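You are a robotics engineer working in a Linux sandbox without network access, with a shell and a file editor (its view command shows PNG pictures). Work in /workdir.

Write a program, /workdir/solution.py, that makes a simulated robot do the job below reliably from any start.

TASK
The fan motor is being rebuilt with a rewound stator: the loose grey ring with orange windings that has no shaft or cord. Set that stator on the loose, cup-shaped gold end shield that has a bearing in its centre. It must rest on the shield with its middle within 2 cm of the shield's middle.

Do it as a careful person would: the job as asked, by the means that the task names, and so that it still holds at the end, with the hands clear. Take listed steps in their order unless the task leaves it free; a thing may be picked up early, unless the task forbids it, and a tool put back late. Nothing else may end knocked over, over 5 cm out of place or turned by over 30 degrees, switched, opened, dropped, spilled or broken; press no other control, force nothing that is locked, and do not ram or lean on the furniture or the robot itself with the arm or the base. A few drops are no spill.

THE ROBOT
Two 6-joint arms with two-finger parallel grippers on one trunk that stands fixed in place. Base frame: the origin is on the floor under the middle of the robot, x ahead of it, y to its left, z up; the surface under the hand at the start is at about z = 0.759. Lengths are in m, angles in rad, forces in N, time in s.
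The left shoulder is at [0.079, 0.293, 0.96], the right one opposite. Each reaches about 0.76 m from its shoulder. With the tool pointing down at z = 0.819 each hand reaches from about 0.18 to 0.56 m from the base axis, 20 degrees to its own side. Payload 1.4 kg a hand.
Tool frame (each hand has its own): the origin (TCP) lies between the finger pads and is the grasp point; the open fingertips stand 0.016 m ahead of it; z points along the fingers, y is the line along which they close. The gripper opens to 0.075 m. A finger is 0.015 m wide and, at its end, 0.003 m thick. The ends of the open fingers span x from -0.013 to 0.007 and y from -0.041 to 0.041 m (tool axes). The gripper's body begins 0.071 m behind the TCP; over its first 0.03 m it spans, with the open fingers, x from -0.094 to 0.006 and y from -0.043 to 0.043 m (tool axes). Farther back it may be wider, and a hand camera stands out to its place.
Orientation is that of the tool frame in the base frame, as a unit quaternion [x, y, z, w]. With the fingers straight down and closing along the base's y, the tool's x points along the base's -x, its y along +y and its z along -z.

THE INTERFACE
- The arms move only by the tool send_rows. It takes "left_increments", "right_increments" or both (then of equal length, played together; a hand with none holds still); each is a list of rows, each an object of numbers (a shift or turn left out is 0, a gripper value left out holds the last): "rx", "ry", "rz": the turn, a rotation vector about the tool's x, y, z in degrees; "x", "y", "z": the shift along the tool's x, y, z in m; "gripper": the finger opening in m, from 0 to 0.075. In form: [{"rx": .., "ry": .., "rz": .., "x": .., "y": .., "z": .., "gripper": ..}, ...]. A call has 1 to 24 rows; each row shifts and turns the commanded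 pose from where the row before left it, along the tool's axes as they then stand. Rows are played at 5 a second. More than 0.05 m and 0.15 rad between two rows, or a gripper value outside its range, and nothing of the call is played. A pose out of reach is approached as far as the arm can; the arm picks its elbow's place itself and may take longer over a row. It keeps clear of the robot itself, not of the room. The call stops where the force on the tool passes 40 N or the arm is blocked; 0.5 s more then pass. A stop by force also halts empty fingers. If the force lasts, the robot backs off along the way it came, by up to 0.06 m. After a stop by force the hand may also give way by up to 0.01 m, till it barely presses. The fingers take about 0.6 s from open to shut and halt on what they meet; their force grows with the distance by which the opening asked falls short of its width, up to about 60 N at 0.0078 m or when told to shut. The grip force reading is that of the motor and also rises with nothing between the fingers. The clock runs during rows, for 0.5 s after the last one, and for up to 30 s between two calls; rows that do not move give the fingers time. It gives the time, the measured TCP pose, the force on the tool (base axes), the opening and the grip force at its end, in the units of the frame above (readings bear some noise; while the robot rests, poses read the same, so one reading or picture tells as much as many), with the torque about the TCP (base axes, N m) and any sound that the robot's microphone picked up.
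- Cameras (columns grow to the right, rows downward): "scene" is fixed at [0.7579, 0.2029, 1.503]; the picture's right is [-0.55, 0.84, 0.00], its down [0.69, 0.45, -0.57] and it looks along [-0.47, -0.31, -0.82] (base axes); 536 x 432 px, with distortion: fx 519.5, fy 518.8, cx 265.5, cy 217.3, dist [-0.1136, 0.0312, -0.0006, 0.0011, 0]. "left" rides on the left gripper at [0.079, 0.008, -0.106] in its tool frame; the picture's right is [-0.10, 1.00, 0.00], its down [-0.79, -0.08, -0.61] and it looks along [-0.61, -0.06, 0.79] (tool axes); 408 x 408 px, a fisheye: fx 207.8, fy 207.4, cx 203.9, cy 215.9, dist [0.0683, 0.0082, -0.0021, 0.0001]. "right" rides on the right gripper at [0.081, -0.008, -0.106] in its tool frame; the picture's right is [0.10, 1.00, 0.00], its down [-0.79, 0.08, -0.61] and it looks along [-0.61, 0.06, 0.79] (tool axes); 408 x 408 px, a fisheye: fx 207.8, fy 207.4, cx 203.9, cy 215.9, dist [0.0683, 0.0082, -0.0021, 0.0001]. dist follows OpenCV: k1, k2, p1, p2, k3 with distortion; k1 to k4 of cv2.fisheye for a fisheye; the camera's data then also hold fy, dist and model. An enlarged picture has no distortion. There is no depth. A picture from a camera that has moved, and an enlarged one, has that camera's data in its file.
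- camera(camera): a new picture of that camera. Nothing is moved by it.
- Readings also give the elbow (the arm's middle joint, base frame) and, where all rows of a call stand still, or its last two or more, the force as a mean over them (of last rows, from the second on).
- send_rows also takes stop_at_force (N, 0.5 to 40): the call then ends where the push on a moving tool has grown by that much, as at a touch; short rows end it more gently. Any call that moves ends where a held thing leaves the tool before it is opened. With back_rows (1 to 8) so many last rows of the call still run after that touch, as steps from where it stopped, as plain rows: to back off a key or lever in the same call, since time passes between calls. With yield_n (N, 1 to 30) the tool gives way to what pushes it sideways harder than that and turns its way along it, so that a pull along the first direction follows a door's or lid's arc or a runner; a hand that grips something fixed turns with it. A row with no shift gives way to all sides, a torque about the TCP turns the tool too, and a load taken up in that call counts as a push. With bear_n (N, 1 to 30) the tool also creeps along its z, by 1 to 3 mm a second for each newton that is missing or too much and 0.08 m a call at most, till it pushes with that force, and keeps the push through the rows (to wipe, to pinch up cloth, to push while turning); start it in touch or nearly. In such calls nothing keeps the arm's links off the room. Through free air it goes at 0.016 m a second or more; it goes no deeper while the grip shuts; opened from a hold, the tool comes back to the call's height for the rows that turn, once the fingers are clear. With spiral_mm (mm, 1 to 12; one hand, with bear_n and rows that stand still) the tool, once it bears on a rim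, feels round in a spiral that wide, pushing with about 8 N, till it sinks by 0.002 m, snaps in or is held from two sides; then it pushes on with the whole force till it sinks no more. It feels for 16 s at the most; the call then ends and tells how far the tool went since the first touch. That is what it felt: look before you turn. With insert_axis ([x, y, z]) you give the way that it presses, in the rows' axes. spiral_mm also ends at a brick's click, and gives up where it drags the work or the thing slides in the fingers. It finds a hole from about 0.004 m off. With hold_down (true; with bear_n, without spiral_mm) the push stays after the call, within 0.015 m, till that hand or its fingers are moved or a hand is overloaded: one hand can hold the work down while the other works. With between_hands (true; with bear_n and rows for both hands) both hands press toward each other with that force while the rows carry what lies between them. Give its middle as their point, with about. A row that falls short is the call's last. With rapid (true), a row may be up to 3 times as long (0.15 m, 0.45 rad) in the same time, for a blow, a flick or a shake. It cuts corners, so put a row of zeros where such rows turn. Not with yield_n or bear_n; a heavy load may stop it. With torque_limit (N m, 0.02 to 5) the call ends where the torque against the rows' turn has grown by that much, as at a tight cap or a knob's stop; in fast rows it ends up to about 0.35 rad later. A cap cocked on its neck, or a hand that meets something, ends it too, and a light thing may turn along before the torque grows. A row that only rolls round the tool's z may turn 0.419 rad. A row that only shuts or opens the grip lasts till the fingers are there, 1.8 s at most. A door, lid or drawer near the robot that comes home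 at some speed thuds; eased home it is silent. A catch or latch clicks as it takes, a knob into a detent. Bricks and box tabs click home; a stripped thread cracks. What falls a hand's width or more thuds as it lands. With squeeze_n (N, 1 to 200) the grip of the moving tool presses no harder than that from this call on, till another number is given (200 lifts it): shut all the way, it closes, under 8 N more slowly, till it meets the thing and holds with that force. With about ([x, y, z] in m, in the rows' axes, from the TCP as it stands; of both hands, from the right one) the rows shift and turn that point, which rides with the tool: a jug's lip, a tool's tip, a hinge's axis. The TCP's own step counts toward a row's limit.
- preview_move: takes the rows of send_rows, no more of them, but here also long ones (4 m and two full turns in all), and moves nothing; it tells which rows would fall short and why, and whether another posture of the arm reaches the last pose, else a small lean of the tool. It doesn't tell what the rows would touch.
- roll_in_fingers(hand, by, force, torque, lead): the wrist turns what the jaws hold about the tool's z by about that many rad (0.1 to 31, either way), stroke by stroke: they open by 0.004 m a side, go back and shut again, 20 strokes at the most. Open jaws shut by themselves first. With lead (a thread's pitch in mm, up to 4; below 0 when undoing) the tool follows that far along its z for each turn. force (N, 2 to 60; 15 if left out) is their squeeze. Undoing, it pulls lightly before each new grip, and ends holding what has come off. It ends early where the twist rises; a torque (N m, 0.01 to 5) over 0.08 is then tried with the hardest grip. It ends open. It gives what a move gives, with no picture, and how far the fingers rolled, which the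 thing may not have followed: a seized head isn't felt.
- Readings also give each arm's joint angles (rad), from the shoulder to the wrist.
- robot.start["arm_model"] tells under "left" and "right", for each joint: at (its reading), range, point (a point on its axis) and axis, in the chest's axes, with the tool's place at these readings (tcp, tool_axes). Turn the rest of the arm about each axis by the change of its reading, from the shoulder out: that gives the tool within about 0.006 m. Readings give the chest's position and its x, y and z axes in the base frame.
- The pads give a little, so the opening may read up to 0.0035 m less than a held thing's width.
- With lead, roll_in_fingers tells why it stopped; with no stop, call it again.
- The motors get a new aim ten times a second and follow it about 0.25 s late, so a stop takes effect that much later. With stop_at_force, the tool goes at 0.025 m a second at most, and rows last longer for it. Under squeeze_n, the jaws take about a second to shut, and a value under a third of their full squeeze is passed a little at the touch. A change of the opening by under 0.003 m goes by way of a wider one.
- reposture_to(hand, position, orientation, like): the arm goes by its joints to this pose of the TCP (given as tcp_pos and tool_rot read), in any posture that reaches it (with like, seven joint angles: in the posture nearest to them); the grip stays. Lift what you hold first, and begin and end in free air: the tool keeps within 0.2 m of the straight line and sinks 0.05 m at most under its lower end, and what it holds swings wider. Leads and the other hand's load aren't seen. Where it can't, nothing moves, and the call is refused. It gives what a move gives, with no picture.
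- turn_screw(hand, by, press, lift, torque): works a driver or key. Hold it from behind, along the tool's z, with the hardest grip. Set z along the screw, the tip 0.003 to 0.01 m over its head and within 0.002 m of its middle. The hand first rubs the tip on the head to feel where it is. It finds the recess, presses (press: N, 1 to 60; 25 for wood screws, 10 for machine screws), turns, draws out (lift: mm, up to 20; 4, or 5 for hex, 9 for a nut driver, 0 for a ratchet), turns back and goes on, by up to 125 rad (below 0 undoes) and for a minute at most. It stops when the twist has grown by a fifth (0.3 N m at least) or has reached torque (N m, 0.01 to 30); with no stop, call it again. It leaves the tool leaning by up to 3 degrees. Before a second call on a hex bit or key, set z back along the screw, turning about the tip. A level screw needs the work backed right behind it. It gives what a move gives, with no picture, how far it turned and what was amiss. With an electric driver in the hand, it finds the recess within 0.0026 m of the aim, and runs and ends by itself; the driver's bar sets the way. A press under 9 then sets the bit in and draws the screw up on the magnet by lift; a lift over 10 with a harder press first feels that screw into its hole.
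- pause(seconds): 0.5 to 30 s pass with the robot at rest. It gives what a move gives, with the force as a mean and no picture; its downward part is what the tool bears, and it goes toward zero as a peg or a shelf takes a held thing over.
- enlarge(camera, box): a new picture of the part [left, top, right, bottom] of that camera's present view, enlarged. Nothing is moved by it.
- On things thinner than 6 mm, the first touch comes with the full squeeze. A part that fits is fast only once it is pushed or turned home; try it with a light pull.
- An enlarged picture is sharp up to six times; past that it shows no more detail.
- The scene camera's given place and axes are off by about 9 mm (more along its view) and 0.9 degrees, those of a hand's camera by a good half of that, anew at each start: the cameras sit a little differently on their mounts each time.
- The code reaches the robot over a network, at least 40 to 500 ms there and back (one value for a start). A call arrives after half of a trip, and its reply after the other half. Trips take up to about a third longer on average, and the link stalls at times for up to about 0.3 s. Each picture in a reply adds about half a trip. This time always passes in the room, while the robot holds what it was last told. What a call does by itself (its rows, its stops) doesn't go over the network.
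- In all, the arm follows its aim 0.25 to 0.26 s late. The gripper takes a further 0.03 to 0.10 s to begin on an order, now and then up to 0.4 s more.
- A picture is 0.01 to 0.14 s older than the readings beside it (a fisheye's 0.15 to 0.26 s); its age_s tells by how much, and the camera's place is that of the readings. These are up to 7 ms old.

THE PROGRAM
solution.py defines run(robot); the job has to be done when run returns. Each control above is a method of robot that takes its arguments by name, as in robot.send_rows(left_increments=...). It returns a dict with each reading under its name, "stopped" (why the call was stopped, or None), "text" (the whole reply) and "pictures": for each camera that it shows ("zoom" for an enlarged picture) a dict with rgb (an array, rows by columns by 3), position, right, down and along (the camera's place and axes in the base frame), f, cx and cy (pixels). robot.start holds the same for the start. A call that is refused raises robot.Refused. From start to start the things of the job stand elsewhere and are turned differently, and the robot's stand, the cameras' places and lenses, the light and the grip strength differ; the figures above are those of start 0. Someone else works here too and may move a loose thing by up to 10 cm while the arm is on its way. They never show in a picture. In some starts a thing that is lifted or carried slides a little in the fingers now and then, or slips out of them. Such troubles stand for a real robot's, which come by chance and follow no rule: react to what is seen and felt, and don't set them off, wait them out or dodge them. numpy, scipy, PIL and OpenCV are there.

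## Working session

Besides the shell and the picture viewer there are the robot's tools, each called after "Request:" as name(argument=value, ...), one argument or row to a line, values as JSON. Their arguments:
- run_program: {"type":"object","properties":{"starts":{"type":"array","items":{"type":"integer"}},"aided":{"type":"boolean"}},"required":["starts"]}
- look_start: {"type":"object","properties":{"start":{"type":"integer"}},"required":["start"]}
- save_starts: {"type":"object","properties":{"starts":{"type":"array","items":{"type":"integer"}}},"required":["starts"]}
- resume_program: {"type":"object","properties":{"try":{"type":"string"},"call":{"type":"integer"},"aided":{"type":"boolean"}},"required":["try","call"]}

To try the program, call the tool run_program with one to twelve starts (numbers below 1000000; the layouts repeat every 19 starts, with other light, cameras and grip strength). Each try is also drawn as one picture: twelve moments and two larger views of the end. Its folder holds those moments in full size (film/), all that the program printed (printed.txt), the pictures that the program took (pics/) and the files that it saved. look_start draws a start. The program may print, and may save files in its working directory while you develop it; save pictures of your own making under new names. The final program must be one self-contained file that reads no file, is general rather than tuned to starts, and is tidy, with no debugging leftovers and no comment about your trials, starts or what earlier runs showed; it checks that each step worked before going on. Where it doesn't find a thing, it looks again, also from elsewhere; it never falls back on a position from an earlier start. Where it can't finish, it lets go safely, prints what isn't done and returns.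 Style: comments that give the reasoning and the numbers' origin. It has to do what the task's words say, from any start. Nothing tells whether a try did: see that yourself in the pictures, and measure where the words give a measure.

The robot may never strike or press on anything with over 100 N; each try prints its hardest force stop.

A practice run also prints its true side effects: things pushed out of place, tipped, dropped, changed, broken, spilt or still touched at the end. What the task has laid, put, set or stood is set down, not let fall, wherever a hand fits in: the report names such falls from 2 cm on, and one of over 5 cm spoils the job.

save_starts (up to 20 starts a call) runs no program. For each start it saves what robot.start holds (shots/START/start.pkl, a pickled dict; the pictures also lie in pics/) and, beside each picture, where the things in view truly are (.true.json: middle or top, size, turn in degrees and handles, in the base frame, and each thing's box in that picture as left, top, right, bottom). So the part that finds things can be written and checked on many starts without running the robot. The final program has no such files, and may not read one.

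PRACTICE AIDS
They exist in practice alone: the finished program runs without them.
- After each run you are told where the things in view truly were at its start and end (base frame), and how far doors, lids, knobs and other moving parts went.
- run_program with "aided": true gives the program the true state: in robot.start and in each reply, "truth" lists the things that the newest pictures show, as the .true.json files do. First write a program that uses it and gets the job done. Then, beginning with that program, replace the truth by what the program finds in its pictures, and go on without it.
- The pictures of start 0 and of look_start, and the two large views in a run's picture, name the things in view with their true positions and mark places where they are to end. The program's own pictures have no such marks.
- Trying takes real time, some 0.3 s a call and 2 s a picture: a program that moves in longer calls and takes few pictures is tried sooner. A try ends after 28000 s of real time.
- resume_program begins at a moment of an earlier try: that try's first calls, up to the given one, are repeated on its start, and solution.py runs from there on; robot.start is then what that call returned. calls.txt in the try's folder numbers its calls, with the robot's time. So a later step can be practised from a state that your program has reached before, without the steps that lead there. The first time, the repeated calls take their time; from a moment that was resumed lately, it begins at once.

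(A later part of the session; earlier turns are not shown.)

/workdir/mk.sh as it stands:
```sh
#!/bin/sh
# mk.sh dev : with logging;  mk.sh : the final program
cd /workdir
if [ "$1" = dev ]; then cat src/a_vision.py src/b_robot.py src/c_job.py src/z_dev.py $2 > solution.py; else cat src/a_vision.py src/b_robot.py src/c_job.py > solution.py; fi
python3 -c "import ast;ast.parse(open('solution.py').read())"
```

Request:
run_program(
  starts=[190,191,192,193,194,195,196,197,198,199,200,201],
)

```text
start 190: the program ran to its end; ended at 87 s after 71 calls; force stops 0; side effects: none; picture: runs/030_start190/film.png
truly, at the start (base frame, m): rewound stator middle [0.558, -0.098, 0.782], turned 14.0 degrees; front end shield middle [0.45, 0.059, 0.771], turned 144.0 degrees; plain yoke clamp middle [0.629, 0.175, 0.763], turned 67.0 degrees; worn bearing middle [0.519, 0.367, 0.763], turned -45.0 degrees; left front guard clip middle [0.464, 0.453, 0.838], turned to 90.0 degrees (shut 0.0, open 90.0); motor cover middle [0.55, 0.46, 0.865], turned 42.0 degrees
truly, at the end (base frame, m): rewound stator middle [0.453, 0.063, 0.79], turned 36.0 degrees; front end shield middle [0.453, 0.061, 0.771], turned 141.0 degrees; long self-tapping screw middle [0.579, 0.169, 0.763], turned -109.0 degrees; motor screw middle [0.616, 0.189, 0.763], turned 138.0 degrees; plain yoke clamp middle [0.629, 0.175, 0.763], turned 67.0 degrees; worn bearing middle [0.519, 0.367, 0.763], turned -45.0 degrees; lead ends middle [0.8, 0.139, 0.761], turned -45.0 degrees; left front guard clip middle [0.464, 0.453, 0.838], turned to 90.0 degrees (shut 0.0, open 90.0); green motor lead middle [0.792, 0.221, 0.768]; cross-head screwdriver middle [0.832, 0.165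, 0.771], turned 88.0 degrees; steel-bushed yoke clamp middle [0.838, 0.056, 0.763], turned 5.0 degrees; motor cover middle [0.55, 0.46, 0.865], turned 42.0 degrees; rear end shield middle [0.769, 0.328, 0.797], turned -46.0 degrees; wound stator middle [0.79, 0.305, 0.797], turned -46.0 degrees; rotor shaft middle [0.793, 0.303, 0.797], turned to 0.0 degrees (shut 0.0, open 360.0); motor cowl middle [0.597, 0.464, 0.815], turned -50.0 degrees
truly, parts that move: left front guard clip turns from 0 (shut) to 90 (open) degrees: 90 at the start, 90 to 90 on the way, 90 at the end; meter switch turns from 0 (shut) to 90 (open) degrees: 0 at the start, 0 to 0 on the way, 0 at the end; rotor shaft turns from 0 (shut) to 360 (open) degrees: 0 at the start, 0 to 0 on the way, 0 at the end; right front guard clip turns from 0 (shut) to 90 (open) degrees: 90 at the start, 90 to 90 on the way, 90 at the end
Done: the stator rests in the end shield, 1 mm off its middle.

start 191: the program ran to its end; ended at 76 s after 72 calls; force stops 0; side effects: none; picture: runs/030_start191/film.png
truly, at the start (base frame, m): rewound stator middle [0.268, -0.387, 0.782], turned 124.0 degrees; front end shield middle [0.309, -0.171, 0.771], turned -149.0 degrees; long self-tapping screw middle [0.529, -0.24, 0.763], turned -154.0 degrees; plain yoke clamp middle [0.568, -0.271, 0.763], turned 22.0 degrees; motor screw middle [0.569, -0.253, 0.763], turned 93.0 degrees; worn bearing middle [0.627, -0.058, 0.763], turned -90.0 degrees
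truly, at the end (base frame, m): rewound stator middle [0.311, -0.169, 0.79], turned -177.0 degrees; front end shield middle [0.311, -0.169, 0.771], turned -150.0 degrees; long self-tapping screw middle [0.529, -0.24, 0.763], turned -154.0 degrees; motor screw middle [0.569, -0.253, 0.763], turned 93.0 degrees; plain yoke clamp middle [0.568, -0.271, 0.763], turned 22.0 degrees; worn bearing middle [0.627, -0.058, 0.763], turned -90.0 degrees; fibre spacer middle [0.67, -0.265, 0.761], turned -115.0 degrees; left front guard clip middle [0.648, 0.042, 0.838], turned to 90.0 degrees (shut 0.0, open 90.0); motor cover middle [0.714, -0.014, 0.865], turned -3.0 degrees
truly, parts that move: right front guard clip turns from 0 (shut) to 90 (open) degrees: 90 at the start, 90 to 90 on the way, 90 at the end; left front guard clip turns from 0 (shut) to 90 (open) degrees: 90 at the start, 90 to 90 on the way, 90 at the end
Done: the stator rests in the end shield, 1 mm off its middle.

start 192: the program ran to its end; ended at 79 s after 76 calls; force stops 0; side effects: none; picture: runs/030_start192/film.png
truly, at the start (base frame, m): rewound stator middle [0.625, -0.107, 0.782], turned 2.0 degrees; front end shield middle [0.359, 0.123, 0.771], turned -68.0 degrees; long self-tapping screw middle [0.615, 0.204, 0.763], turned -109.0 degrees; plain yoke clamp middle [0.664, 0.21, 0.763], turned 67.0 degrees; worn bearing middle [0.555, 0.402, 0.763], turned -45.0 degrees; left front guard clip middle [0.499, 0.488, 0.838], turned to 90.0 degrees (shut 0.0, open 90.0)
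truly, at the end (base frame, m): rewound stator middle [0.362, 0.127, 0.79], turned 37.0 degrees; front end shield middle [0.361, 0.126, 0.771], turned -69.0 degrees; long self-tapping screw middle [0.615, 0.204, 0.763], turned -109.0 degrees; motor screw middle [0.652, 0.224, 0.763], turned 138.0 degrees; plain yoke clamp middle [0.664, 0.21, 0.763], turned 67.0 degrees; worn bearing middle [0.555, 0.402, 0.763], turned -45.0 degrees; left front guard clip middle [0.499, 0.488, 0.838], turned to 90.0 degrees (shut 0.0, open 90.0); motor cover middle [0.585, 0.495, 0.865], turned 42.0 degrees
truly, parts that move: left front guard clip turns from 0 (shut) to 90 (open) degrees: 90 at the start, 90 to 90 on the way, 90 at the end; meter switch turns from 0 (shut) to 90 (open) degrees: 0 at the start, 0 to 0 on the way, 0 at the end; right front guard clip turns from 0 (shut) to 90 (open) degrees: 90 at the start, 90 to 90 on the way, 90 at the end
Done: the stator rests in the end shield, 3 mm off its middle.

start 193: the program ran to its end; ended at 87 s after 73 calls; force stops 0; side effects: none; picture: runs/030_start193/film.png
truly, at the start (base frame, m): rewound stator middle [0.532, -0.202, 0.782], turned 99.0 degrees; front end shield middle [0.369, 0.151, 0.771], turned 75.0 degrees; long self-tapping screw middle [0.58, 0.169, 0.763], turned -109.0 degrees; left front guard clip middle [0.464, 0.453, 0.838], turned to 90.0 degrees (shut 0.0, open 90.0); worn bearing middle [0.52, 0.367, 0.763], turned -45.0 degrees; plain yoke clamp middle [0.629, 0.175, 0.763], turned 67.0 degrees; motor cover middle [0.55, 0.46, 0.865], turned 42.0 degrees
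truly, at the end (base frame, m): rewound stator middle [0.373, 0.157, 0.79], turned 141.0 degrees; front end shield middle [0.372, 0.157, 0.771], turned 72.0 degrees; long self-tapping screw middle [0.58, 0.169, 0.763], turned -109.0 degrees; motor screw middle [0.617, 0.188, 0.763], turned 138.0 degrees; plain yoke clamp middle [0.629, 0.175, 0.763], turned 67.0 degrees; worn bearing middle [0.52, 0.367, 0.763], turned -45.0 degrees; left front guard clip middle [0.464, 0.453, 0.838], turned to 90.0 degrees (shut 0.0, open 90.0); motor cover middle [0.55, 0.46, 0.865], turned 42.0 degrees; fibre spacer middle [0.697, 0.251, 0.761], turned -70.0 degrees; motor cowl middle [0.597, 0.464, 0.815], turned -50.0 degrees; rear fan guard middle [0.586, 0.529, 0.835], turned -44.0 degrees; fan yoke middle [0.587, 0.527, 0.817], turned -7.0 degrees; green motor lead middle [0.792, 0.221, 0.768]
truly, parts that move: left front guard clip turns from 0 (shut) to 90 (open) degrees: 90 at the start, 90 to 90 on the way, 90 at the end; meter switch turns from 0 (shut) to 90 (open) degrees: 0 at the start, 0 to 0 on the way, 0 at the end; right front guard clip turns from 0 (shut) to 90 (open) degrees: 90 at the start, 90 to 90 on the way, 90 at the end; rotor shaft turns from 0 (shut) to 360 (open) degrees: 0 at the start, 0 to 0 on the way, 0 at the end
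Done: the stator rests in the end shield, 1 mm off its middle.

start 194: the program ran to its end; ended at 124 s after 91 calls; force stops 0; side effects: none; picture: runs/030_start194/film.png
truly, at the start (base frame, m): rewound stator middle [0.274, -0.399, 0.782], turned 143.0 degrees; front end shield middle [0.248, -0.113, 0.771], turned 42.0 degrees; long self-tapping screw middle [0.529, -0.241, 0.763], turned -154.0 degrees; plain yoke clamp middle [0.568, -0.271, 0.763], turned 22.0 degrees; motor screw middle [0.569, -0.253, 0.763], turned 93.0 degrees; left front guard clip middle [0.648, 0.042, 0.838], turned to 90.0 degrees (shut 0.0, open 90.0); fibre spacer middle [0.67, -0.265, 0.761], turned -115.0 degrees; cross-head screwdriver middle [0.705, -0.422, 0.771], turned 43.0 degrees
truly, at the end (base frame, m): rewound stator middle [0.248, -0.115, 0.79], turned -144.0 degrees; front end shield middle [0.248, -0.115, 0.771], turned 44.0 degrees; long self-tapping screw middle [0.529, -0.241, 0.763], turned -154.0 degrees; motor screw middle [0.569, -0.253, 0.763], turned 93.0 degrees; plain yoke clamp middle [0.568, -0.271, 0.763], turned 22.0 degrees; worn bearing middle [0.627, -0.058, 0.763], turned -90.0 degrees; left front guard clip middle [0.648, 0.042, 0.838], turned to 90.0 degrees (shut 0.0, open 90.0)
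truly, parts that move: left front guard clip turns from 0 (shut) to 90 (open) degrees: 90 at the start, 90 to 90 on the way, 90 at the end; meter switch turns from 0 (shut) to 90 (open) degrees: 0 at the start, 0 to 0 on the way, 0 at the end
Done: the stator rests in the end shield, 4 mm off its middle.

start 195: the program ran to its end; ended at 81 s after 68 calls; force stops 0; side effects: none; picture: runs/030_start195/film.png
truly, at the start (base frame, m): rewound stator middle [0.272, -0.358, 0.782], turned 74.0 degrees; front end shield middle [0.282, -0.109, 0.771], turned -175.0 degrees; plain yoke clamp middle [0.568, -0.271, 0.763], turned 22.0 degrees; left front guard clip middle [0.648, 0.042, 0.838], turned to 90.0 degrees (shut 0.0, open 90.0); worn bearing middle [0.627, -0.058, 0.763], turned -90.0 degrees; steel-bushed yoke clamp middle [0.632, -0.504, 0.763], turned -40.0 degrees; cross-head screwdriver middle [0.705, -0.422, 0.771], turned 43.0 degrees
truly, at the end (base frame, m): rewound stator middle [0.284, -0.107, 0.79], turned 130.0 degrees; front end shield middle [0.284, -0.107, 0.771], turned -175.0 degrees; long self-tapping screw middle [0.529, -0.24, 0.763], turned -154.0 degrees; motor screw middle [0.569, -0.253, 0.763], turned 93.0 degrees; plain yoke clamp middle [0.568, -0.271, 0.763], turned 22.0 degrees; worn bearing middle [0.627, -0.058, 0.763], turned -90.0 degrees; left front guard clip middle [0.648, 0.042, 0.838], turned to 90.0 degrees (shut 0.0, open 90.0); motor cover middle [0.714, -0.014, 0.865], turned -3.0 degrees
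truly, parts that move: left front guard clip turns from 0 (shut) to 90 (open) degrees: 90 at the start, 90 to 90 on the way, 90 at the end
Done: the stator rests in the end shield, 2 mm off its middle.

start 196: the program ran to its end; ended at 80 s after 73 calls; force stops 0; side effects: none; picture: runs/030_start196/film.png
truly, at the start (base frame, m): rewound stator middle [0.374, -0.421, 0.782], turned -112.0 degrees; front end shield middle [0.27, -0.202, 0.771], turned 132.0 degrees; long self-tapping screw middle [0.529, -0.24, 0.763], turned -154.0 degrees; motor screw middle [0.569, -0.253, 0.763], turned 93.0 degrees; plain yoke clamp middle [0.568, -0.271, 0.763], turned 22.0 degrees
truly, at the end (base frame, m): rewound stator middle [0.272, -0.2, 0.79], turned -64.0 degrees; front end shield middle [0.272, -0.201, 0.771], turned 132.0 degrees; long self-tapping screw middle [0.529, -0.24, 0.763], turned -154.0 degrees; motor screw middle [0.569, -0.253, 0.763], turned 93.0 degrees; plain yoke clamp middle [0.568, -0.271, 0.763], turned 22.0 degrees
truly, parts that move: rotor shaft turns from 0 (shut) to 360 (open) degrees: 0 at the start, 0 to 0 on the way, 0 at the end
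Done: the stator rests in the end shield, 2 mm off its middle.

start 197: the program ran to its end; ended at 92 s after 83 calls; force stops 0; side effects: none; picture: runs/030_start197/film.png
truly, at the start (base frame, m): rewound stator middle [0.215, -0.377, 0.782], turned 171.0 degrees; front end shield middle [0.259, -0.176, 0.771], turned -155.0 degrees; long self-tapping screw middle [0.529, -0.24, 0.763], turned -154.0 degrees; plain yoke clamp middle [0.568, -0.271, 0.763], turned 22.0 degrees; motor screw middle [0.569, -0.253, 0.763], turned 93.0 degrees; worn bearing middle [0.627, -0.058, 0.763], turned -90.0 degrees
truly, at the end (base frame, m): rewound stator middle [0.262, -0.175, 0.79], turned -132.0 degrees; front end shield middle [0.262, -0.174, 0.771], turned -153.0 degrees; long self-tapping screw middle [0.529, -0.24, 0.763], turned -154.0 degrees; motor screw middle [0.569, -0.253, 0.763], turned 93.0 degrees; plain yoke clamp middle [0.568, -0.271, 0.763], turned 22.0 degrees; worn bearing middle [0.627, -0.058, 0.763], turned -90.0 degrees; left front guard clip middle [0.648, 0.042, 0.838], turned to 90.0 degrees (shut 0.0, open 90.0)
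truly, parts that move: left front guard clip turns from 0 (shut) to 90 (open) degrees: 90 at the start, 90 to 90 on the way, 90 at the end
Done: the stator rests in the end shield, 0 mm off its middle.

start 198: the program ran to its end; ended at 99 s after 77 calls; force stops 0; side effects: none; picture: runs/030_start198/film.png
truly, at the start (base frame, m): rewound stator middle [0.232, -0.461, 0.782], turned 141.0 degrees; front end shield middle [0.339, -0.056, 0.771], turned -50.0 degrees; plain yoke clamp middle [0.568, -0.271, 0.763], turned 22.0 degrees; steel-bushed yoke clamp middle [0.632, -0.504, 0.763], turned -40.0 degrees; left front guard clip middle [0.648, 0.042, 0.838], turned to 90.0 degrees (shut 0.0, open 90.0); cross-head screwdriver middle [0.705, -0.422, 0.771], turned 43.0 degrees; worn bearing middle [0.627, -0.058, 0.763], turned -90.0 degrees; green motor lead middle [0.716, -0.354, 0.768]; motor cover middle [0.714, -0.014, 0.865], turned -3.0 degrees; base cap middle [0.726, -0.471, 0.764], turned -90.0 degrees
truly, at the end (base frame, m): rewound stator middle [0.342, -0.055, 0.79], turned -93.0 degrees; front end shield middle [0.342, -0.055, 0.771], turned -49.0 degrees; long self-tapping screw middle [0.529, -0.241, 0.763], turned -154.0 degrees; worn bearing middle [0.627, -0.058, 0.763], turned -90.0 degrees; motor screw middle [0.569, -0.253, 0.763], turned 93.0 degrees; plain yoke clamp middle [0.568, -0.271, 0.763], turned 22.0 degrees; motor cover middle [0.714, -0.014, 0.865], turned -3.0 degrees; fibre spacer middle [0.67, -0.265, 0.761], turned -115.0 degrees; motor cowl middle [0.75, -0.045, 0.815], turned -95.0 degrees; right front guard clip middle [0.754, -0.128, 0.815], turned to 90.0 degrees (shut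 0.0, open 90.0)
truly, parts that move: left front guard clip turns from 0 (shut) to 90 (open) degrees: 90 at the start, 90 to 90 on the way, 90 at the end; meter switch turns from 0 (shut) to 90 (open) degrees: 0 at the start, 0 to 0 on the way, 0 at the end; right front guard clip turns from 0 (shut) to 90 (open) degrees: 90 at the start, 90 to 90 on the way, 90 at the end
Done: the stator rests in the end shield, 1 mm off its middle.

start 199: the program ran to its end; ended at 76 s after 69 calls; force stops 0; side effects: none; picture: runs/030_start199/film.png
truly, at the start (base frame, m): rewound stator middle [0.231, -0.455, 0.782], turned 165.0 degrees; front end shield middle [0.363, -0.173, 0.771], turned -5.0 degrees; long self-tapping screw middle [0.529, -0.24, 0.763], turned -154.0 degrees; left front guard clip middle [0.648, 0.042, 0.838], turned to 90.0 degrees (shut 0.0, open 90.0); worn bearing middle [0.627, -0.058, 0.763], turned -90.0 degrees; plain yoke clamp middle [0.568, -0.271, 0.763], turned 22.0 degrees; motor screw middle [0.569, -0.253, 0.763], turned 93.0 degrees
truly, at the end (base frame, m): rewound stator middle [0.364, -0.172, 0.79], turned -112.0 degrees; front end shield middle [0.365, -0.172, 0.771], turned -6.0 degrees; long self-tapping screw middle [0.529, -0.24, 0.763], turned -154.0 degrees; motor screw middle [0.569, -0.253, 0.763], turned 93.0 degrees; plain yoke clamp middle [0.568, -0.271, 0.763], turned 22.0 degrees; worn bearing middle [0.627, -0.058, 0.763], turned -90.0 degrees; left front guard clip middle [0.648, 0.042, 0.838], turned to 90.0 degrees (shut 0.0, open 90.0); motor cover middle [0.714, -0.014, 0.865], turned -3.0 degrees; right front guard clip middle [0.754, -0.128, 0.815], turned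 to 90.0 degrees (shut 0.0, open 90.0); motor screw middle [0.744, -0.145, 0.763], turned -67.0 degrees; lead ends middle [0.664, -0.418, 0.761], turned -90.0 degrees; motor cowl middle [0.75, -0.044, 0.815], turned -95.0 degrees; green motor lead middle [0.716, -0.353, 0.768]; cross-head screwdriver middle [0.705, -0.422, 0.771], turned 43.0 degrees; rear end shield middle [0.776, -0.262, 0.797], turned -91.0 degrees; wound stator middle [0.775, -0.293, 0.797], turned -91.0 degrees
truly, parts that move: left front guard clip turns from 0 (shut) to 90 (open) degrees: 90 at the start, 90 to 90 on the way, 90 at the end; meter switch turns from 0 (shut) to 90 (open) degrees: 0 at the start, 0 to 0 on the way, 0 at the end; right front guard clip turns from 0 (shut) to 90 (open) degrees: 90 at the start, 90 to 90 on the way, 90 at the end
Done: the stator rests in the end shield, 0 mm off its middle.

start 200: the program ran to its end; ended at 85 s after 68 calls; force stops 0; side effects: none; picture: runs/030_start200/film.png
truly, at the start (base frame, m): rewound stator middle [0.525, -0.15, 0.782], turned -45.0 degrees; front end shield middle [0.458, -0.005, 0.771], turned -10.0 degrees; long self-tapping screw middle [0.65, 0.169, 0.763], turned -109.0 degrees; motor screw middle [0.687, 0.189, 0.763], turned 138.0 degrees; plain yoke clamp middle [0.699, 0.175, 0.763], turned 67.0 degrees; left front guard clip middle [0.534, 0.453, 0.838], turned to 90.0 degrees (shut 0.0, open 90.0)
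truly, at the end (base frame, m): rewound stator middle [0.46, -0.003, 0.79], turned -26.0 degrees; front end shield middle [0.46, -0.003, 0.771], turned -11.0 degrees; long self-tapping screw middle [0.65, 0.169, 0.763], turned -109.0 degrees; motor screw middle [0.687, 0.189, 0.763], turned 138.0 degrees; plain yoke clamp middle [0.699, 0.175, 0.763], turned 67.0 degrees
truly, parts that move: left front guard clip turns from 0 (shut) to 90 (open) degrees: 90 at the start, 90 to 90 on the way, 90 at the end
Done: the stator rests in the end shield, 2 mm off its middle.

start 201: the program ran to its end; ended at 91 s after 66 calls; force stops 0; side effects: none; picture: runs/030_start201/film.png
truly, at the start (base frame, m): rewound stator middle [0.542, -0.175, 0.782], turned -168.0 degrees; front end shield middle [0.448, 0.051, 0.771], turned -177.0 degrees; long self-tapping screw middle [0.58, 0.169, 0.763], turned -109.0 degrees; plain yoke clamp middle [0.629, 0.175, 0.763], turned 67.0 degrees; worn bearing middle [0.52, 0.367, 0.763], turned -45.0 degrees
truly, at the end (base frame, m): rewound stator middle [0.452, 0.056, 0.79], turned -139.0 degrees; front end shield middle [0.452, 0.056, 0.771], turned 179.0 degrees; long self-tapping screw middle [0.58, 0.169, 0.763], turned -109.0 degrees; motor screw middle [0.617, 0.188, 0.763], turned 138.0 degrees; plain yoke clamp middle [0.629, 0.175, 0.763], turned 67.0 degrees; worn bearing middle [0.52, 0.367, 0.763], turned -45.0 degrees; left front guard clip middle [0.464, 0.453, 0.838], turned to 90.0 degrees (shut 0.0, open 90.0); green motor lead middle [0.792, 0.221, 0.768]; cross-head screwdriver middle [0.832, 0.164, 0.771], turned 88.0 degrees; steel-bushed yoke clamp middle [0.838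, 0.056, 0.763], turned 5.0 degrees; motor cover middle [0.55, 0.46, 0.865], turned 42.0 degrees; rear end shield middle [0.769, 0.328, 0.797], turned -46.0 degrees; wound stator middle [0.791, 0.305, 0.797], turned -46.0 degrees; rotor shaft middle [0.794, 0.303, 0.797], turned to 0.0 degrees (shut 0.0, open 360.0); motor cowl middle [0.597, 0.464, 0.815], turned -50.0 degrees
truly, parts that move: left front guard clip turns from 0 (shut) to 90 (open) degrees: 90 at the start, 90 to 90 on the way, 90 at the end; meter switch turns from 0 (shut) to 90 (open) degrees: 0 at the start, 0 to 0 on the way, 0 at the end; right front guard clip turns from 0 (shut) to 90 (open) degrees: 90 at the start, 90 to 90 on the way, 90 at the end; rotor shaft turns from 0 (shut) to 360 (open) degrees: 0 at the start, 0 to 0 on the way, 0 at the end
Done: the stator rests in the end shield, 1 mm off its middle.
```

View /workdir/runs/030_start194/film.png

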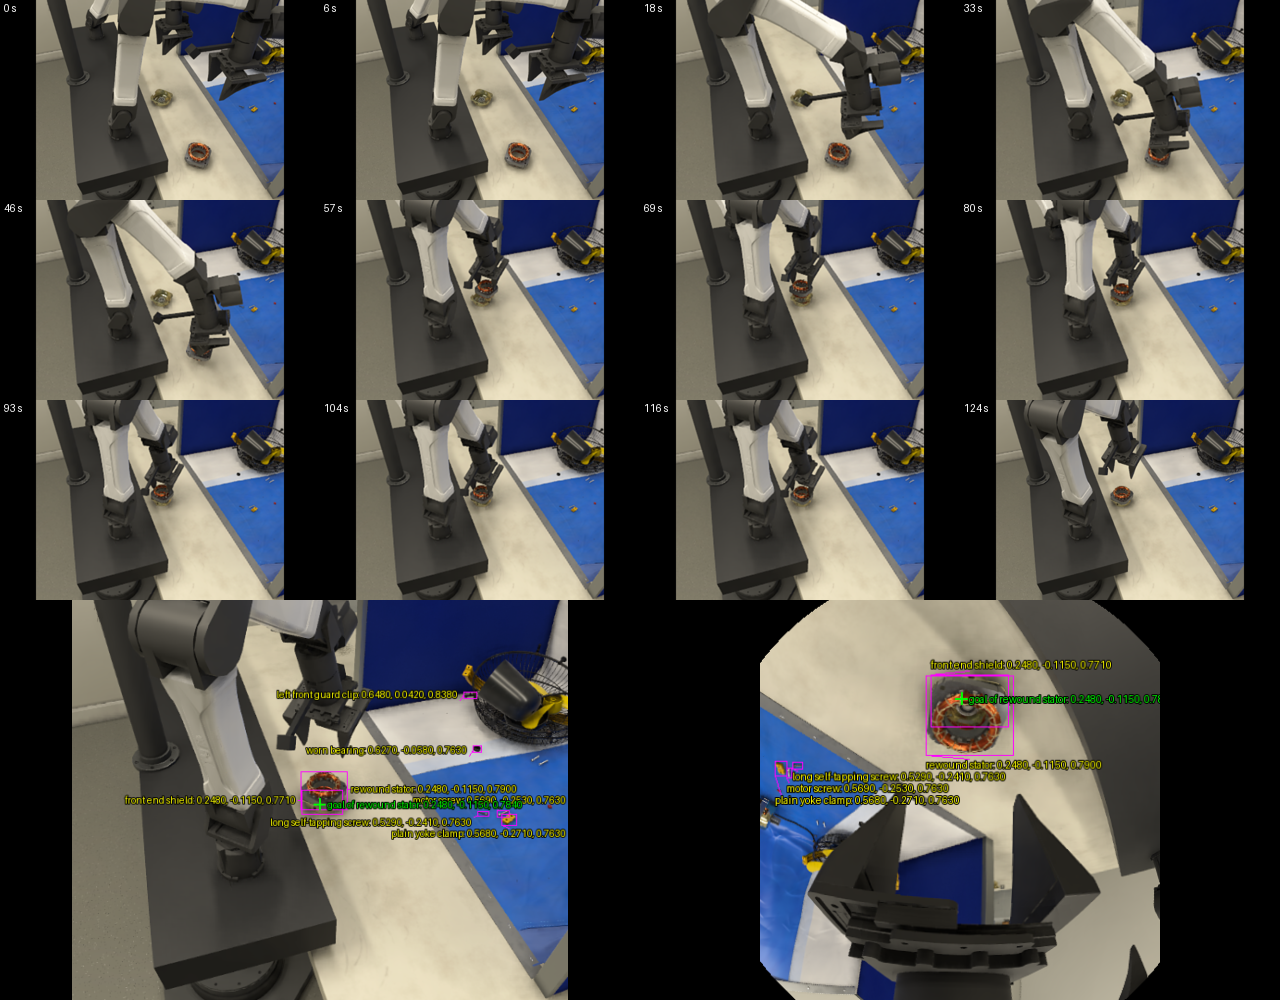

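```bash
cd /workdir; cat runs/030_start194/calls.txt | cut -c1-110 | head -100
```

```text
1 0.2 s camera
2 1.2 s camera
3 2.0 s camera
4 3.9 s pause
5 4.3 s enlarge
6 5.6 s camera
7 6.7 s camera
8 7.7 s camera
9 9.7 s pause
10 10.1 s enlarge
11 12.9 s reposture_to
12 13.3 s preview_move
13 13.7 s preview_move
14 16.5 s send_rows
15 17.9 s pause
16 18.3 s enlarge
17 19.9 s pause
18 20.4 s enlarge
19 22.0 s preview_move
20 22.4 s preview_move
21 22.8 s preview_move
22 23.2 s preview_move
23 24.9 s send_rows
24 26.3 s pause
25 26.7 s enlarge
26 28.4 s pause
27 28.8 s enlarge
28 32.8 s send_rows
29 34.2 s pause
30 34.6 s enlarge
31 37.3 s send_rows
32 38.7 s pause
33 39.1 s enlarge
34 41.0 s send_rows
35 42.4 s pause
36 42.8 s enlarge
37 45.7 s send_rows
38 47.1 s pause
39 47.5 s enlarge
40 48.2 s preview_move
41 51.4 s send_rows
42 52.8 s pause
43 53.2 s enlarge
44 54.0 s preview_move
45 57.3 s send_rows
46 58.7 s pause
47 59.1 s enlarge
48 61.4 s send_rows
49 62.1 s preview_move
50 63.7 s send_rows
51 65.1 s pause
52 65.5 s enlarge
53 69.0 s send_rows
54 70.4 s pause
55 70.8 s enlarge
56 73.8 s send_rows
57 75.2 s pause
58 75.6 s enlarge
59 78.6 s send_rows
60 80.0 s pause
61 80.4 s enlarge
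62 82.3 s send_rows
63 83.7 s pause
64 84.1 s enlarge
65 86.7 s send_rows
66 88.1 s pause
67 88.5 s enlarge
68 91.2 s send_rows
69 92.7 s pause
70 93.1 s enlarge
71 96.0 s send_rows
72 97.4 s pause
73 97.8 s enlarge
74 99.8 s send_rows
75 101.2 s pause
76 101.6 s enlarge
77 104.2 s send_rows
78 105.6 s pause
79 106.0 s enlarge
80 107.9 s send_rows
81 109.3 s pause
82 109.7 s enlarge
83 111.3 s send_rows
84 112.7 s pause
85 113.1 s enlarge
86 115.0 s send_rows
87 116.5 s send_rows
88 119.2 s send_rows
89 121.6 s send_rows
90 123.0 s pause
91 123.4 s enlarge
```

```bash
cd /workdir; ./mk.sh dev; cat dev/jumps.py; python3 -c "
for s in [1001,2503,7777,12345,40404,65001,99998,123457,250010,500017,750033,999003]: print(s%19,end=' ')"
```

```text
import sys,glob,re,numpy as np
# where did the true places jump between two pictures without the hand being the cause?
for d in sorted(glob.glob('/workdir/runs/%s_*/log.txt'%sys.argv[1])):
    prev=None; out=[]
    for l in open(d):
        m=re.search(r' t (\d+) T \[(.*?)\] (\d+) \[(.*?)\]',l)
        if m:
            a,b=np.array(m[2].split(),float),np.array(m[4].split(),float)
            if prev is not None:
                if np.linalg.norm(b-prev[1])>12: out.append('t%s shield %s->%s'%(m[1],prev[1],b))
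                if np.linalg.norm((a-prev[0])[:2])>12 and a[2]<785 and prev[0][2]<785: out.append('t%s stator %s->%s'%(m[1],prev[0][:2],a[:2]))
            prev=a,b
    if out: print(d.split('/')[-2],out)
13 14 6 14 10 2 1 14 8 13 8 2 
```

Request:
run_program(
  starts=[1001,2503,7777,12345,40404,65001,99998,123457,250010,500017,750033,999003],
  aided=true,
)

```text
start 1001: the program ran to its end; ended at 68 s after 69 calls; force stops 0; side effects: none; picture: runs/031_start1001/film.png
truly, at the start (base frame, m): rewound stator middle [0.456, -0.07, 0.782], turned -48.0 degrees; front end shield middle [0.414, 0.11, 0.771], turned -16.0 degrees; long self-tapping screw middle [0.58, 0.169, 0.763], turned -109.0 degrees; worn bearing middle [0.52, 0.367, 0.763], turned -45.0 degrees; left front guard clip middle [0.464, 0.453, 0.838], turned to 90.0 degrees (shut 0.0, open 90.0); motor screw middle [0.617, 0.188, 0.763], turned 138.0 degrees; plain yoke clamp middle [0.629, 0.175, 0.763], turned 67.0 degrees; motor cover middle [0.55, 0.46, 0.865], turned 42.0 degrees
truly, at the end (base frame, m): rewound stator middle [0.419, 0.108, 0.79], turned -38.0 degrees; front end shield middle [0.418, 0.108, 0.771], turned -18.0 degrees; long self-tapping screw middle [0.58, 0.169, 0.763], turned -109.0 degrees; motor screw middle [0.617, 0.188, 0.763], turned 138.0 degrees; plain yoke clamp middle [0.629, 0.175, 0.763], turned 67.0 degrees; worn bearing middle [0.52, 0.367, 0.763], turned -45.0 degrees; left front guard clip middle [0.464, 0.453, 0.838], turned to 90.0 degrees (shut 0.0, open 90.0); motor cover middle [0.55, 0.46, 0.865], turned 42.0 degrees; motor cowl middle [0.597, 0.464, 0.815], turned -50.0 degrees; cross-head screwdriver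 middle [0.832, 0.164, 0.771], turned 88.0 degrees; wound stator middle [0.791, 0.305, 0.797], turned -46.0 degrees
truly, parts that move: left front guard clip turns from 0 (shut) to 90 (open) degrees: 90 at the start, 90 to 90 on the way, 90 at the end; right front guard clip turns from 0 (shut) to 90 (open) degrees: 90 at the start, 90 to 90 on the way, 90 at the end; rotor shaft turns from 0 (shut) to 360 (open) degrees: 0 at the start, 0 to 0 on the way, 0 at the end
choose_posture left lean 36 yaw -45
enter True
Done: the stator rests in the end shield, 2 mm off its middle.

start 2503: the program ran to its end; ended at 84 s after 77 calls; force stops 0; side effects: none; picture: runs/031_start2503/film.png
truly, at the start (base frame, m): rewound stator middle [0.575, -0.176, 0.782], turned -75.0 degrees; front end shield middle [0.401, 0.084, 0.771], turned 141.0 degrees; worn bearing middle [0.519, 0.367, 0.763], turned -45.0 degrees; left front guard clip middle [0.464, 0.453, 0.838], turned to 90.0 degrees (shut 0.0, open 90.0); motor cover middle [0.55, 0.46, 0.865], turned 42.0 degrees
truly, at the end (base frame, m): rewound stator middle [0.403, 0.088, 0.79], turned -43.0 degrees; front end shield middle [0.403, 0.088, 0.771], turned 141.0 degrees; long self-tapping screw middle [0.579, 0.169, 0.763], turned -109.0 degrees; motor screw middle [0.616, 0.189, 0.763], turned 138.0 degrees; plain yoke clamp middle [0.629, 0.175, 0.763], turned 67.0 degrees; worn bearing middle [0.519, 0.367, 0.763], turned -45.0 degrees; left front guard clip middle [0.464, 0.453, 0.838], turned to 90.0 degrees (shut 0.0, open 90.0); motor cover middle [0.55, 0.46, 0.865], turned 42.0 degrees; right front guard clip middle [0.659, 0.408, 0.815], turned to 90.0 degrees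 (shut 0.0, open 90.0); green motor lead middle [0.792, 0.221, 0.768]; motor cowl middle [0.597, 0.464, 0.815], turned -50.0 degrees
truly, parts that move: left front guard clip turns from 0 (shut) to 90 (open) degrees: 90 at the start, 90 to 90 on the way, 90 at the end; meter switch turns from 0 (shut) to 90 (open) degrees: 0 at the start, 0 to 0 on the way, 0 at the end; right front guard clip turns from 0 (shut) to 90 (open) degrees: 90 at the start, 90 to 90 on the way, 90 at the end; rotor shaft turns from 0 (shut) to 360 (open) degrees: 0 at the start, 0 to 0 on the way, 0 at the end
choose_posture right lean 40 yaw 15
enter True
Done: the stator rests in the end shield, 2 mm off its middle.

start 7777: the program ran to its end; ended at 78 s after 72 calls; force stops 0; side effects: none; picture: runs/031_start7777/film.png
truly, at the start (base frame, m): rewound stator middle [0.374, -0.421, 0.782], turned -112.0 degrees; front end shield middle [0.27, -0.202, 0.771], turned 132.0 degrees; long self-tapping screw middle [0.529, -0.24, 0.763], turned -154.0 degrees; plain yoke clamp middle [0.568, -0.271, 0.763], turned 22.0 degrees; left front guard clip middle [0.648, 0.042, 0.838], turned to 90.0 degrees (shut 0.0, open 90.0); cross-head screwdriver middle [0.705, -0.422, 0.771], turned 43.0 degrees
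truly, at the end (base frame, m): rewound stator middle [0.273, -0.199, 0.79], turned -71.0 degrees; front end shield middle [0.273, -0.199, 0.771], turned 129.0 degrees; long self-tapping screw middle [0.529, -0.24, 0.763], turned -154.0 degrees; plain yoke clamp middle [0.568, -0.271, 0.763], turned 22.0 degrees
truly, parts that move: left front guard clip turns from 0 (shut) to 90 (open) degrees: 90 at the start, 90 to 90 on the way, 90 at the end; meter switch turns from 0 (shut) to 90 (open) degrees: 0 at the start, 0 to 0 on the way, 0 at the end; rotor shaft turns from 0 (shut) to 360 (open) degrees: 0 at the start, 0 to 0 on the way, 0 at the end
choose_posture right lean 20 yaw -22
enter True
Done: the stator rests in the end shield, 1 mm off its middle.

start 12345: the program ran to its end; ended at 105 s after 79 calls; force stops 0; side effects: none; picture: runs/031_start12345/film.png
truly, at the start (base frame, m): rewound stator middle [0.575, -0.176, 0.782], turned -75.0 degrees; front end shield middle [0.401, 0.084, 0.771], turned 141.0 degrees; motor screw middle [0.617, 0.188, 0.763], turned 138.0 degrees; plain yoke clamp middle [0.629, 0.175, 0.763], turned 67.0 degrees; worn bearing middle [0.52, 0.367, 0.763], turned -45.0 degrees; left front guard clip middle [0.464, 0.453, 0.838], turned to 90.0 degrees (shut 0.0, open 90.0)
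truly, at the end (base frame, m): rewound stator middle [0.405, 0.087, 0.79], turned -40.0 degrees; front end shield middle [0.404, 0.086, 0.771], turned 140.0 degrees; long self-tapping screw middle [0.58, 0.169, 0.763], turned -109.0 degrees; motor screw middle [0.617, 0.188, 0.763], turned 138.0 degrees; plain yoke clamp middle [0.629, 0.175, 0.763], turned 67.0 degrees; worn bearing middle [0.52, 0.367, 0.763], turned -45.0 degrees; left front guard clip middle [0.464, 0.453, 0.838], turned to 90.0 degrees (shut 0.0, open 90.0); motor cover middle [0.55, 0.46, 0.865], turned 42.0 degrees; motor screw middle [0.645, 0.393, 0.763], turned 148.0 degrees; right front guard clip middle [0.659, 0.407, 0.815], turned to 90.0 degrees (shut 0.0, open 90.0); motor screw middle [0.664, 0.388, 0.763], turned -22.0 degrees; green motor lead middle [0.792, 0.221, 0.768]; motor cowl middle [0.597, 0.464, 0.815], turned -50.0 degrees
truly, parts that move: left front guard clip turns from 0 (shut) to 90 (open) degrees: 90 at the start, 90 to 90 on the way, 90 at the end; meter switch turns from 0 (shut) to 90 (open) degrees: 0 at the start, 0 to 0 on the way, 0 at the end; right front guard clip turns from 0 (shut) to 90 (open) degrees: 90 at the start, 90 to 90 on the way, 90 at the end
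choose_posture right lean 40 yaw 14
enter True
Done: the stator rests in the end shield, 2 mm off its middle.

start 40404: the program ran to its end; ended at 81 s after 76 calls; force stops 0; side effects: none; picture: runs/031_start40404/film.png
truly, at the start (base frame, m): rewound stator middle [0.525, -0.15, 0.782], turned -46.0 degrees; front end shield middle [0.457, -0.005, 0.771], turned -10.0 degrees; worn bearing middle [0.59, 0.367, 0.763], turned -45.0 degrees; left front guard clip middle [0.534, 0.453, 0.838], turned to 90.0 degrees (shut 0.0, open 90.0); plain yoke clamp middle [0.699, 0.175, 0.763], turned 67.0 degrees
truly, at the end (base frame, m): rewound stator middle [0.459, -0.003, 0.79], turned -27.0 degrees; front end shield middle [0.459, -0.004, 0.771], turned -11.0 degrees; plain yoke clamp middle [0.699, 0.175, 0.763], turned 67.0 degrees; worn bearing middle [0.59, 0.367, 0.763], turned -45.0 degrees
truly, parts that move: left front guard clip turns from 0 (shut) to 90 (open) degrees: 90 at the start, 90 to 90 on the way, 90 at the end
choose_posture right lean 32 yaw 18
enter True
Done: the stator rests in the end shield, 2 mm off its middle.

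start 65001: the program ran to its end; ended at 111 s after 88 calls; force stops 0; side effects: none; picture: runs/031_start65001/film.png
truly, at the start (base frame, m): rewound stator middle [0.625, -0.107, 0.782], turned 2.0 degrees; front end shield middle [0.359, 0.123, 0.771], turned -68.0 degrees; worn bearing middle [0.555, 0.402, 0.763], turned -45.0 degrees; left front guard clip middle [0.499, 0.488, 0.838], turned to 90.0 degrees (shut 0.0, open 90.0); plain yoke clamp middle [0.664, 0.21, 0.763], turned 67.0 degrees; motor cover middle [0.585, 0.495, 0.865], turned 42.0 degrees
truly, at the end (base frame, m): rewound stator middle [0.362, 0.125, 0.79], turned 36.0 degrees; front end shield middle [0.361, 0.125, 0.771], turned -69.0 degrees; long self-tapping screw middle [0.615, 0.204, 0.763], turned -109.0 degrees; motor screw middle [0.652, 0.224, 0.763], turned 138.0 degrees; plain yoke clamp middle [0.664, 0.21, 0.763], turned 67.0 degrees; worn bearing middle [0.555, 0.402, 0.763], turned -45.0 degrees; left front guard clip middle [0.499, 0.488, 0.838], turned to 90.0 degrees (shut 0.0, open 90.0); motor cover middle [0.585, 0.495, 0.865], turned 42.0 degrees
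truly, parts that move: left front guard clip turns from 0 (shut) to 90 (open) degrees: 90 at the start, 90 to 90 on the way, 90 at the end; meter switch turns from 0 (shut) to 90 (open) degrees: 0 at the start, 0 to 0 on the way, 0 at the end; right front guard clip turns from 0 (shut) to 90 (open) degrees: 90 at the start, 90 to 90 on the way, 90 at the end
choose_posture right lean 48 yaw 22
choose_posture right lean 44 yaw 18
enter True
Done: the stator rests in the end shield, 2 mm off its middle.

start 99998: the program ran to its end; ended at 104 s after 77 calls; force stops 0; side effects: none; picture: runs/031_start99998/film.png
truly, at the start (base frame, m): rewound stator middle [0.268, -0.387, 0.782], turned 124.0 degrees; front end shield middle [0.309, -0.171, 0.771], turned -149.0 degrees; steel-bushed yoke clamp middle [0.632, -0.504, 0.763], turned -40.0 degrees; cross-head screwdriver middle [0.705, -0.422, 0.771], turned 43.0 degrees; left front guard clip middle [0.648, 0.042, 0.838], turned to 90.0 degrees (shut 0.0, open 90.0); green motor lead middle [0.716, -0.354, 0.768]; meter switch middle [0.516, -0.76, 0.782], turned to 0.0 degrees (shut 0.0, open 90.0); base cap middle [0.726, -0.471, 0.764], turned -90.0 degrees
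truly, at the end (base frame, m): rewound stator middle [0.312, -0.17, 0.79], turned 177.0 degrees; front end shield middle [0.312, -0.17, 0.771], turned -149.0 degrees; plain yoke clamp middle [0.568, -0.271, 0.763], turned 22.0 degrees; motor cover middle [0.714, -0.014, 0.865], turned -3.0 degrees
truly, parts that move: left front guard clip turns from 0 (shut) to 90 (open) degrees: 90 at the start, 90 to 90 on the way, 90 at the end; meter switch turns from 0 (shut) to 90 (open) degrees: 0 at the start, 0 to 0 on the way, 0 at the end
choose_posture right lean 20 yaw -19
choose_posture right lean 20 yaw -23
enter True
Done: the stator rests in the end shield, 0 mm off its middle.

start 123457: the program ran to its end; ended at 102 s after 72 calls; force stops 0; side effects: none; picture: runs/031_start123457/film.png
truly, at the start (base frame, m): rewound stator middle [0.575, -0.176, 0.782], turned -75.0 degrees; front end shield middle [0.401, 0.084, 0.771], turned 141.0 degrees; motor screw middle [0.616, 0.189, 0.763], turned 138.0 degrees; plain yoke clamp middle [0.629, 0.175, 0.763], turned 67.0 degrees; worn bearing middle [0.519, 0.367, 0.763], turned -45.0 degrees; left front guard clip middle [0.464, 0.453, 0.838], turned to 90.0 degrees (shut 0.0, open 90.0); motor cover middle [0.55, 0.46, 0.865], turned 42.0 degrees
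truly, at the end (base frame, m): rewound stator middle [0.404, 0.087, 0.79], turned -41.0 degrees; front end shield middle [0.405, 0.087, 0.771], turned 141.0 degrees; long self-tapping screw middle [0.579, 0.169, 0.763], turned -109.0 degrees; motor screw middle [0.616, 0.189, 0.763], turned 138.0 degrees; plain yoke clamp middle [0.629, 0.175, 0.763], turned 67.0 degrees; worn bearing middle [0.519, 0.367, 0.763], turned -45.0 degrees; left front guard clip middle [0.464, 0.453, 0.838], turned to 90.0 degrees (shut 0.0, open 90.0); motor cover middle [0.55, 0.46, 0.865], turned 42.0 degrees; motor screw middle [0.645, 0.394, 0.763], turned 148.0 degrees; right front guard clip middle [0.659, 0.408, 0.815], turned to 90.0 degrees (shut 0.0, open 90.0); motor screw middle [0.664, 0.388, 0.763], turned -22.0 degrees; green motor lead middle [0.792, 0.221, 0.768]; motor cowl middle [0.597, 0.464, 0.815], turned -50.0 degrees; cross-head screwdriver middle [0.832, 0.165, 0.771], turned 88.0 degrees
truly, parts that move: left front guard clip turns from 0 (shut) to 90 (open) degrees: 90 at the start, 90 to 90 on the way, 90 at the end; meter switch turns from 0 (shut) to 90 (open) degrees: 0 at the start, 0 to 0 on the way, 0 at the end; right front guard clip turns from 0 (shut) to 90 (open) degrees: 90 at the start, 90 to 90 on the way, 90 at the end; rotor shaft turns from 0 (shut) to 360 (open) degrees: 0 at the start, 0 to 0 on the way, 0 at the end
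choose_posture right lean 36 yaw 13
enter True
Done: the stator rests in the end shield, 3 mm off its middle.

start 250010: the program ran to its end; ended at 92 s after 79 calls; force stops 0; side effects: none; picture: runs/031_start250010/film.png
truly, at the start (base frame, m): rewound stator middle [0.232, -0.461, 0.782], turned 142.0 degrees; front end shield middle [0.339, -0.056, 0.771], turned -50.0 degrees; left front guard clip middle [0.648, 0.042, 0.838], turned to 90.0 degrees (shut 0.0, open 90.0); plain yoke clamp middle [0.568, -0.271, 0.763], turned 22.0 degrees; steel-bushed yoke clamp middle [0.632, -0.504, 0.763], turned -40.0 degrees; motor cover middle [0.714, -0.014, 0.865], turned -3.0 degrees
truly, at the end (base frame, m): rewound stator middle [0.343, -0.054, 0.79], turned -123.0 degrees; front end shield middle [0.343, -0.055, 0.771], turned -47.0 degrees; long self-tapping screw middle [0.529, -0.24, 0.763], turned -154.0 degrees; worn bearing middle [0.627, -0.058, 0.763], turned -90.0 degrees; motor screw middle [0.569, -0.253, 0.763], turned 93.0 degrees; plain yoke clamp middle [0.568, -0.271, 0.763], turned 22.0 degrees; motor cover middle [0.714, -0.014, 0.865], turned -3.0 degrees; motor cowl middle [0.75, -0.044, 0.815], turned -95.0 degrees; right front guard clip middle [0.754, -0.128, 0.815], turned to 90.0 degrees (shut 0.0, open 90.0)
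truly, parts that move: left front guard clip turns from 0 (shut) to 90 (open) degrees: 90 at the start, 90 to 90 on the way, 90 at the end; meter switch turns from 0 (shut) to 90 (open) degrees: 0 at the start, 0 to 0 on the way, 0 at the end; right front guard clip turns from 0 (shut) to 90 (open) degrees: 90 at the start, 90 to 90 on the way, 90 at the end
choose_posture right lean 20 yaw -57
enter True
Done: the stator rests in the end shield, 1 mm off its middle.

start 500017: the program ran to its end; ended at 83 s after 69 calls; force stops 0; side effects: none; picture: runs/031_start500017/film.png
truly, at the start (base frame, m): rewound stator middle [0.456, -0.07, 0.782], turned -48.0 degrees; front end shield middle [0.414, 0.11, 0.771], turned -16.0 degrees; plain yoke clamp middle [0.629, 0.175, 0.763], turned 67.0 degrees; worn bearing middle [0.52, 0.367, 0.763], turned -45.0 degrees; left front guard clip middle [0.464, 0.453, 0.838], turned to 90.0 degrees (shut 0.0, open 90.0); motor cover middle [0.55, 0.46, 0.865], turned 42.0 degrees
truly, at the end (base frame, m): rewound stator middle [0.417, 0.107, 0.79], turned -34.0 degrees; front end shield middle [0.416, 0.108, 0.771], turned -18.0 degrees; long self-tapping screw middle [0.58, 0.169, 0.763], turned -109.0 degrees; motor screw middle [0.617, 0.188, 0.763], turned 138.0 degrees; plain yoke clamp middle [0.629, 0.175, 0.763], turned 67.0 degrees; worn bearing middle [0.52, 0.367, 0.763], turned -45.0 degrees; left front guard clip middle [0.464, 0.453, 0.838], turned to 90.0 degrees (shut 0.0, open 90.0); motor cover middle [0.55, 0.46, 0.865], turned 42.0 degrees; motor cowl middle [0.597, 0.464, 0.815], turned -50.0 degrees; rear end shield middle [0.769, 0.328, 0.797], turned -46.0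 degrees; cross-head screwdriver middle [0.832, 0.164, 0.771], turned 88.0 degrees; wound stator middle [0.791, 0.305, 0.797], turned -46.0 degrees
truly, parts that move: left front guard clip turns from 0 (shut) to 90 (open) degrees: 90 at the start, 90 to 90 on the way, 90 at the end
choose_posture left lean 36 yaw -45
enter True
Done: the stator rests in the end shield, 1 mm off its middle.

start 750033: the program ran to its end; ended at 95 s after 81 calls; force stops 0; side effects: none; picture: runs/031_start750033/film.png
truly, at the start (base frame, m): rewound stator middle [0.232, -0.461, 0.782], turned 142.0 degrees; front end shield middle [0.339, -0.056, 0.771], turned -50.0 degrees; plain yoke clamp middle [0.568, -0.271, 0.763], turned 22.0 degrees; motor screw middle [0.569, -0.253, 0.763], turned 93.0 degrees; worn bearing middle [0.627, -0.058, 0.763], turned -90.0 degrees
truly, at the end (base frame, m): rewound stator middle [0.341, -0.053, 0.79], turned -123.0 degrees; front end shield middle [0.34, -0.054, 0.771], turned -49.0 degrees; long self-tapping screw middle [0.529, -0.24, 0.763], turned -154.0 degrees; worn bearing middle [0.627, -0.058, 0.763], turned -90.0 degrees; motor screw middle [0.569, -0.253, 0.763], turned 93.0 degrees; plain yoke clamp middle [0.568, -0.271, 0.763], turned 22.0 degrees; motor cover middle [0.714, -0.014, 0.865], turned -3.0 degrees; motor cowl middle [0.75, -0.044, 0.815], turned -95.0 degrees; right front guard clip middle [0.754, -0.128, 0.815], turned to 90.0 degrees (shut 0.0, open 90.0)
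truly, parts that move: meter switch turns from 0 (shut) to 90 (open) degrees: 0 at the start, 0 to 0 on the way, 0 at the end; right front guard clip turns from 0 (shut) to 90 (open) degrees: 90 at the start, 90 to 90 on the way, 90 at the end
choose_posture right lean 20 yaw -61
choose_posture right lean 20 yaw -58
enter True
Done: the stator rests in the end shield, 1 mm off its middle.

start 999003: the program ran to its end; ended at 147 s after 120 calls; force stops 0; side effects: none; picture: runs/031_start999003/film.png
truly, at the start (base frame, m): rewound stator middle [0.625, -0.107, 0.782], turned 2.0 degrees; front end shield middle [0.359, 0.123, 0.771], turned -68.0 degrees; worn bearing middle [0.555, 0.402, 0.763], turned -45.0 degrees; left front guard clip middle [0.499, 0.488, 0.838], turned to 90.0 degrees (shut 0.0, open 90.0); plain yoke clamp middle [0.664, 0.21, 0.763], turned 67.0 degrees; motor cover middle [0.585, 0.495, 0.865], turned 42.0 degrees; motor cowl middle [0.633, 0.499, 0.815], turned -50.0 degrees
truly, at the end (base frame, m): rewound stator middle [0.362, 0.127, 0.79], turned 35.0 degrees; front end shield middle [0.361, 0.126, 0.771], turned -70.0 degrees; long self-tapping screw middle [0.615, 0.204, 0.763], turned -109.0 degrees; plain yoke clamp middle [0.664, 0.21, 0.763], turned 67.0 degrees; worn bearing middle [0.555, 0.402, 0.763], turned -45.0 degrees; left front guard clip middle [0.499, 0.488, 0.838], turned to 90.0 degrees (shut 0.0, open 90.0); motor cover middle [0.585, 0.495, 0.865], turned 42.0 degrees
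truly, parts that move: left front guard clip turns from 0 (shut) to 90 (open) degrees: 90 at the start, 90 to 90 on the way, 90 at the end; meter switch turns from 0 (shut) to 90 (open) degrees: 0 at the start, 0 to 0 on the way, 0 at the end; right front guard clip turns from 0 (shut) to 90 (open) degrees: 90 at the start, 90 to 90 on the way, 90 at the end
choose_posture right lean 48 yaw 21
choose_posture right lean 44 yaw 18
Setback: the stator has slid in the fingers.
choose_posture right lean 36 yaw 43
enter True
Done: the stator rests in the end shield, 1 mm off its middle.
```

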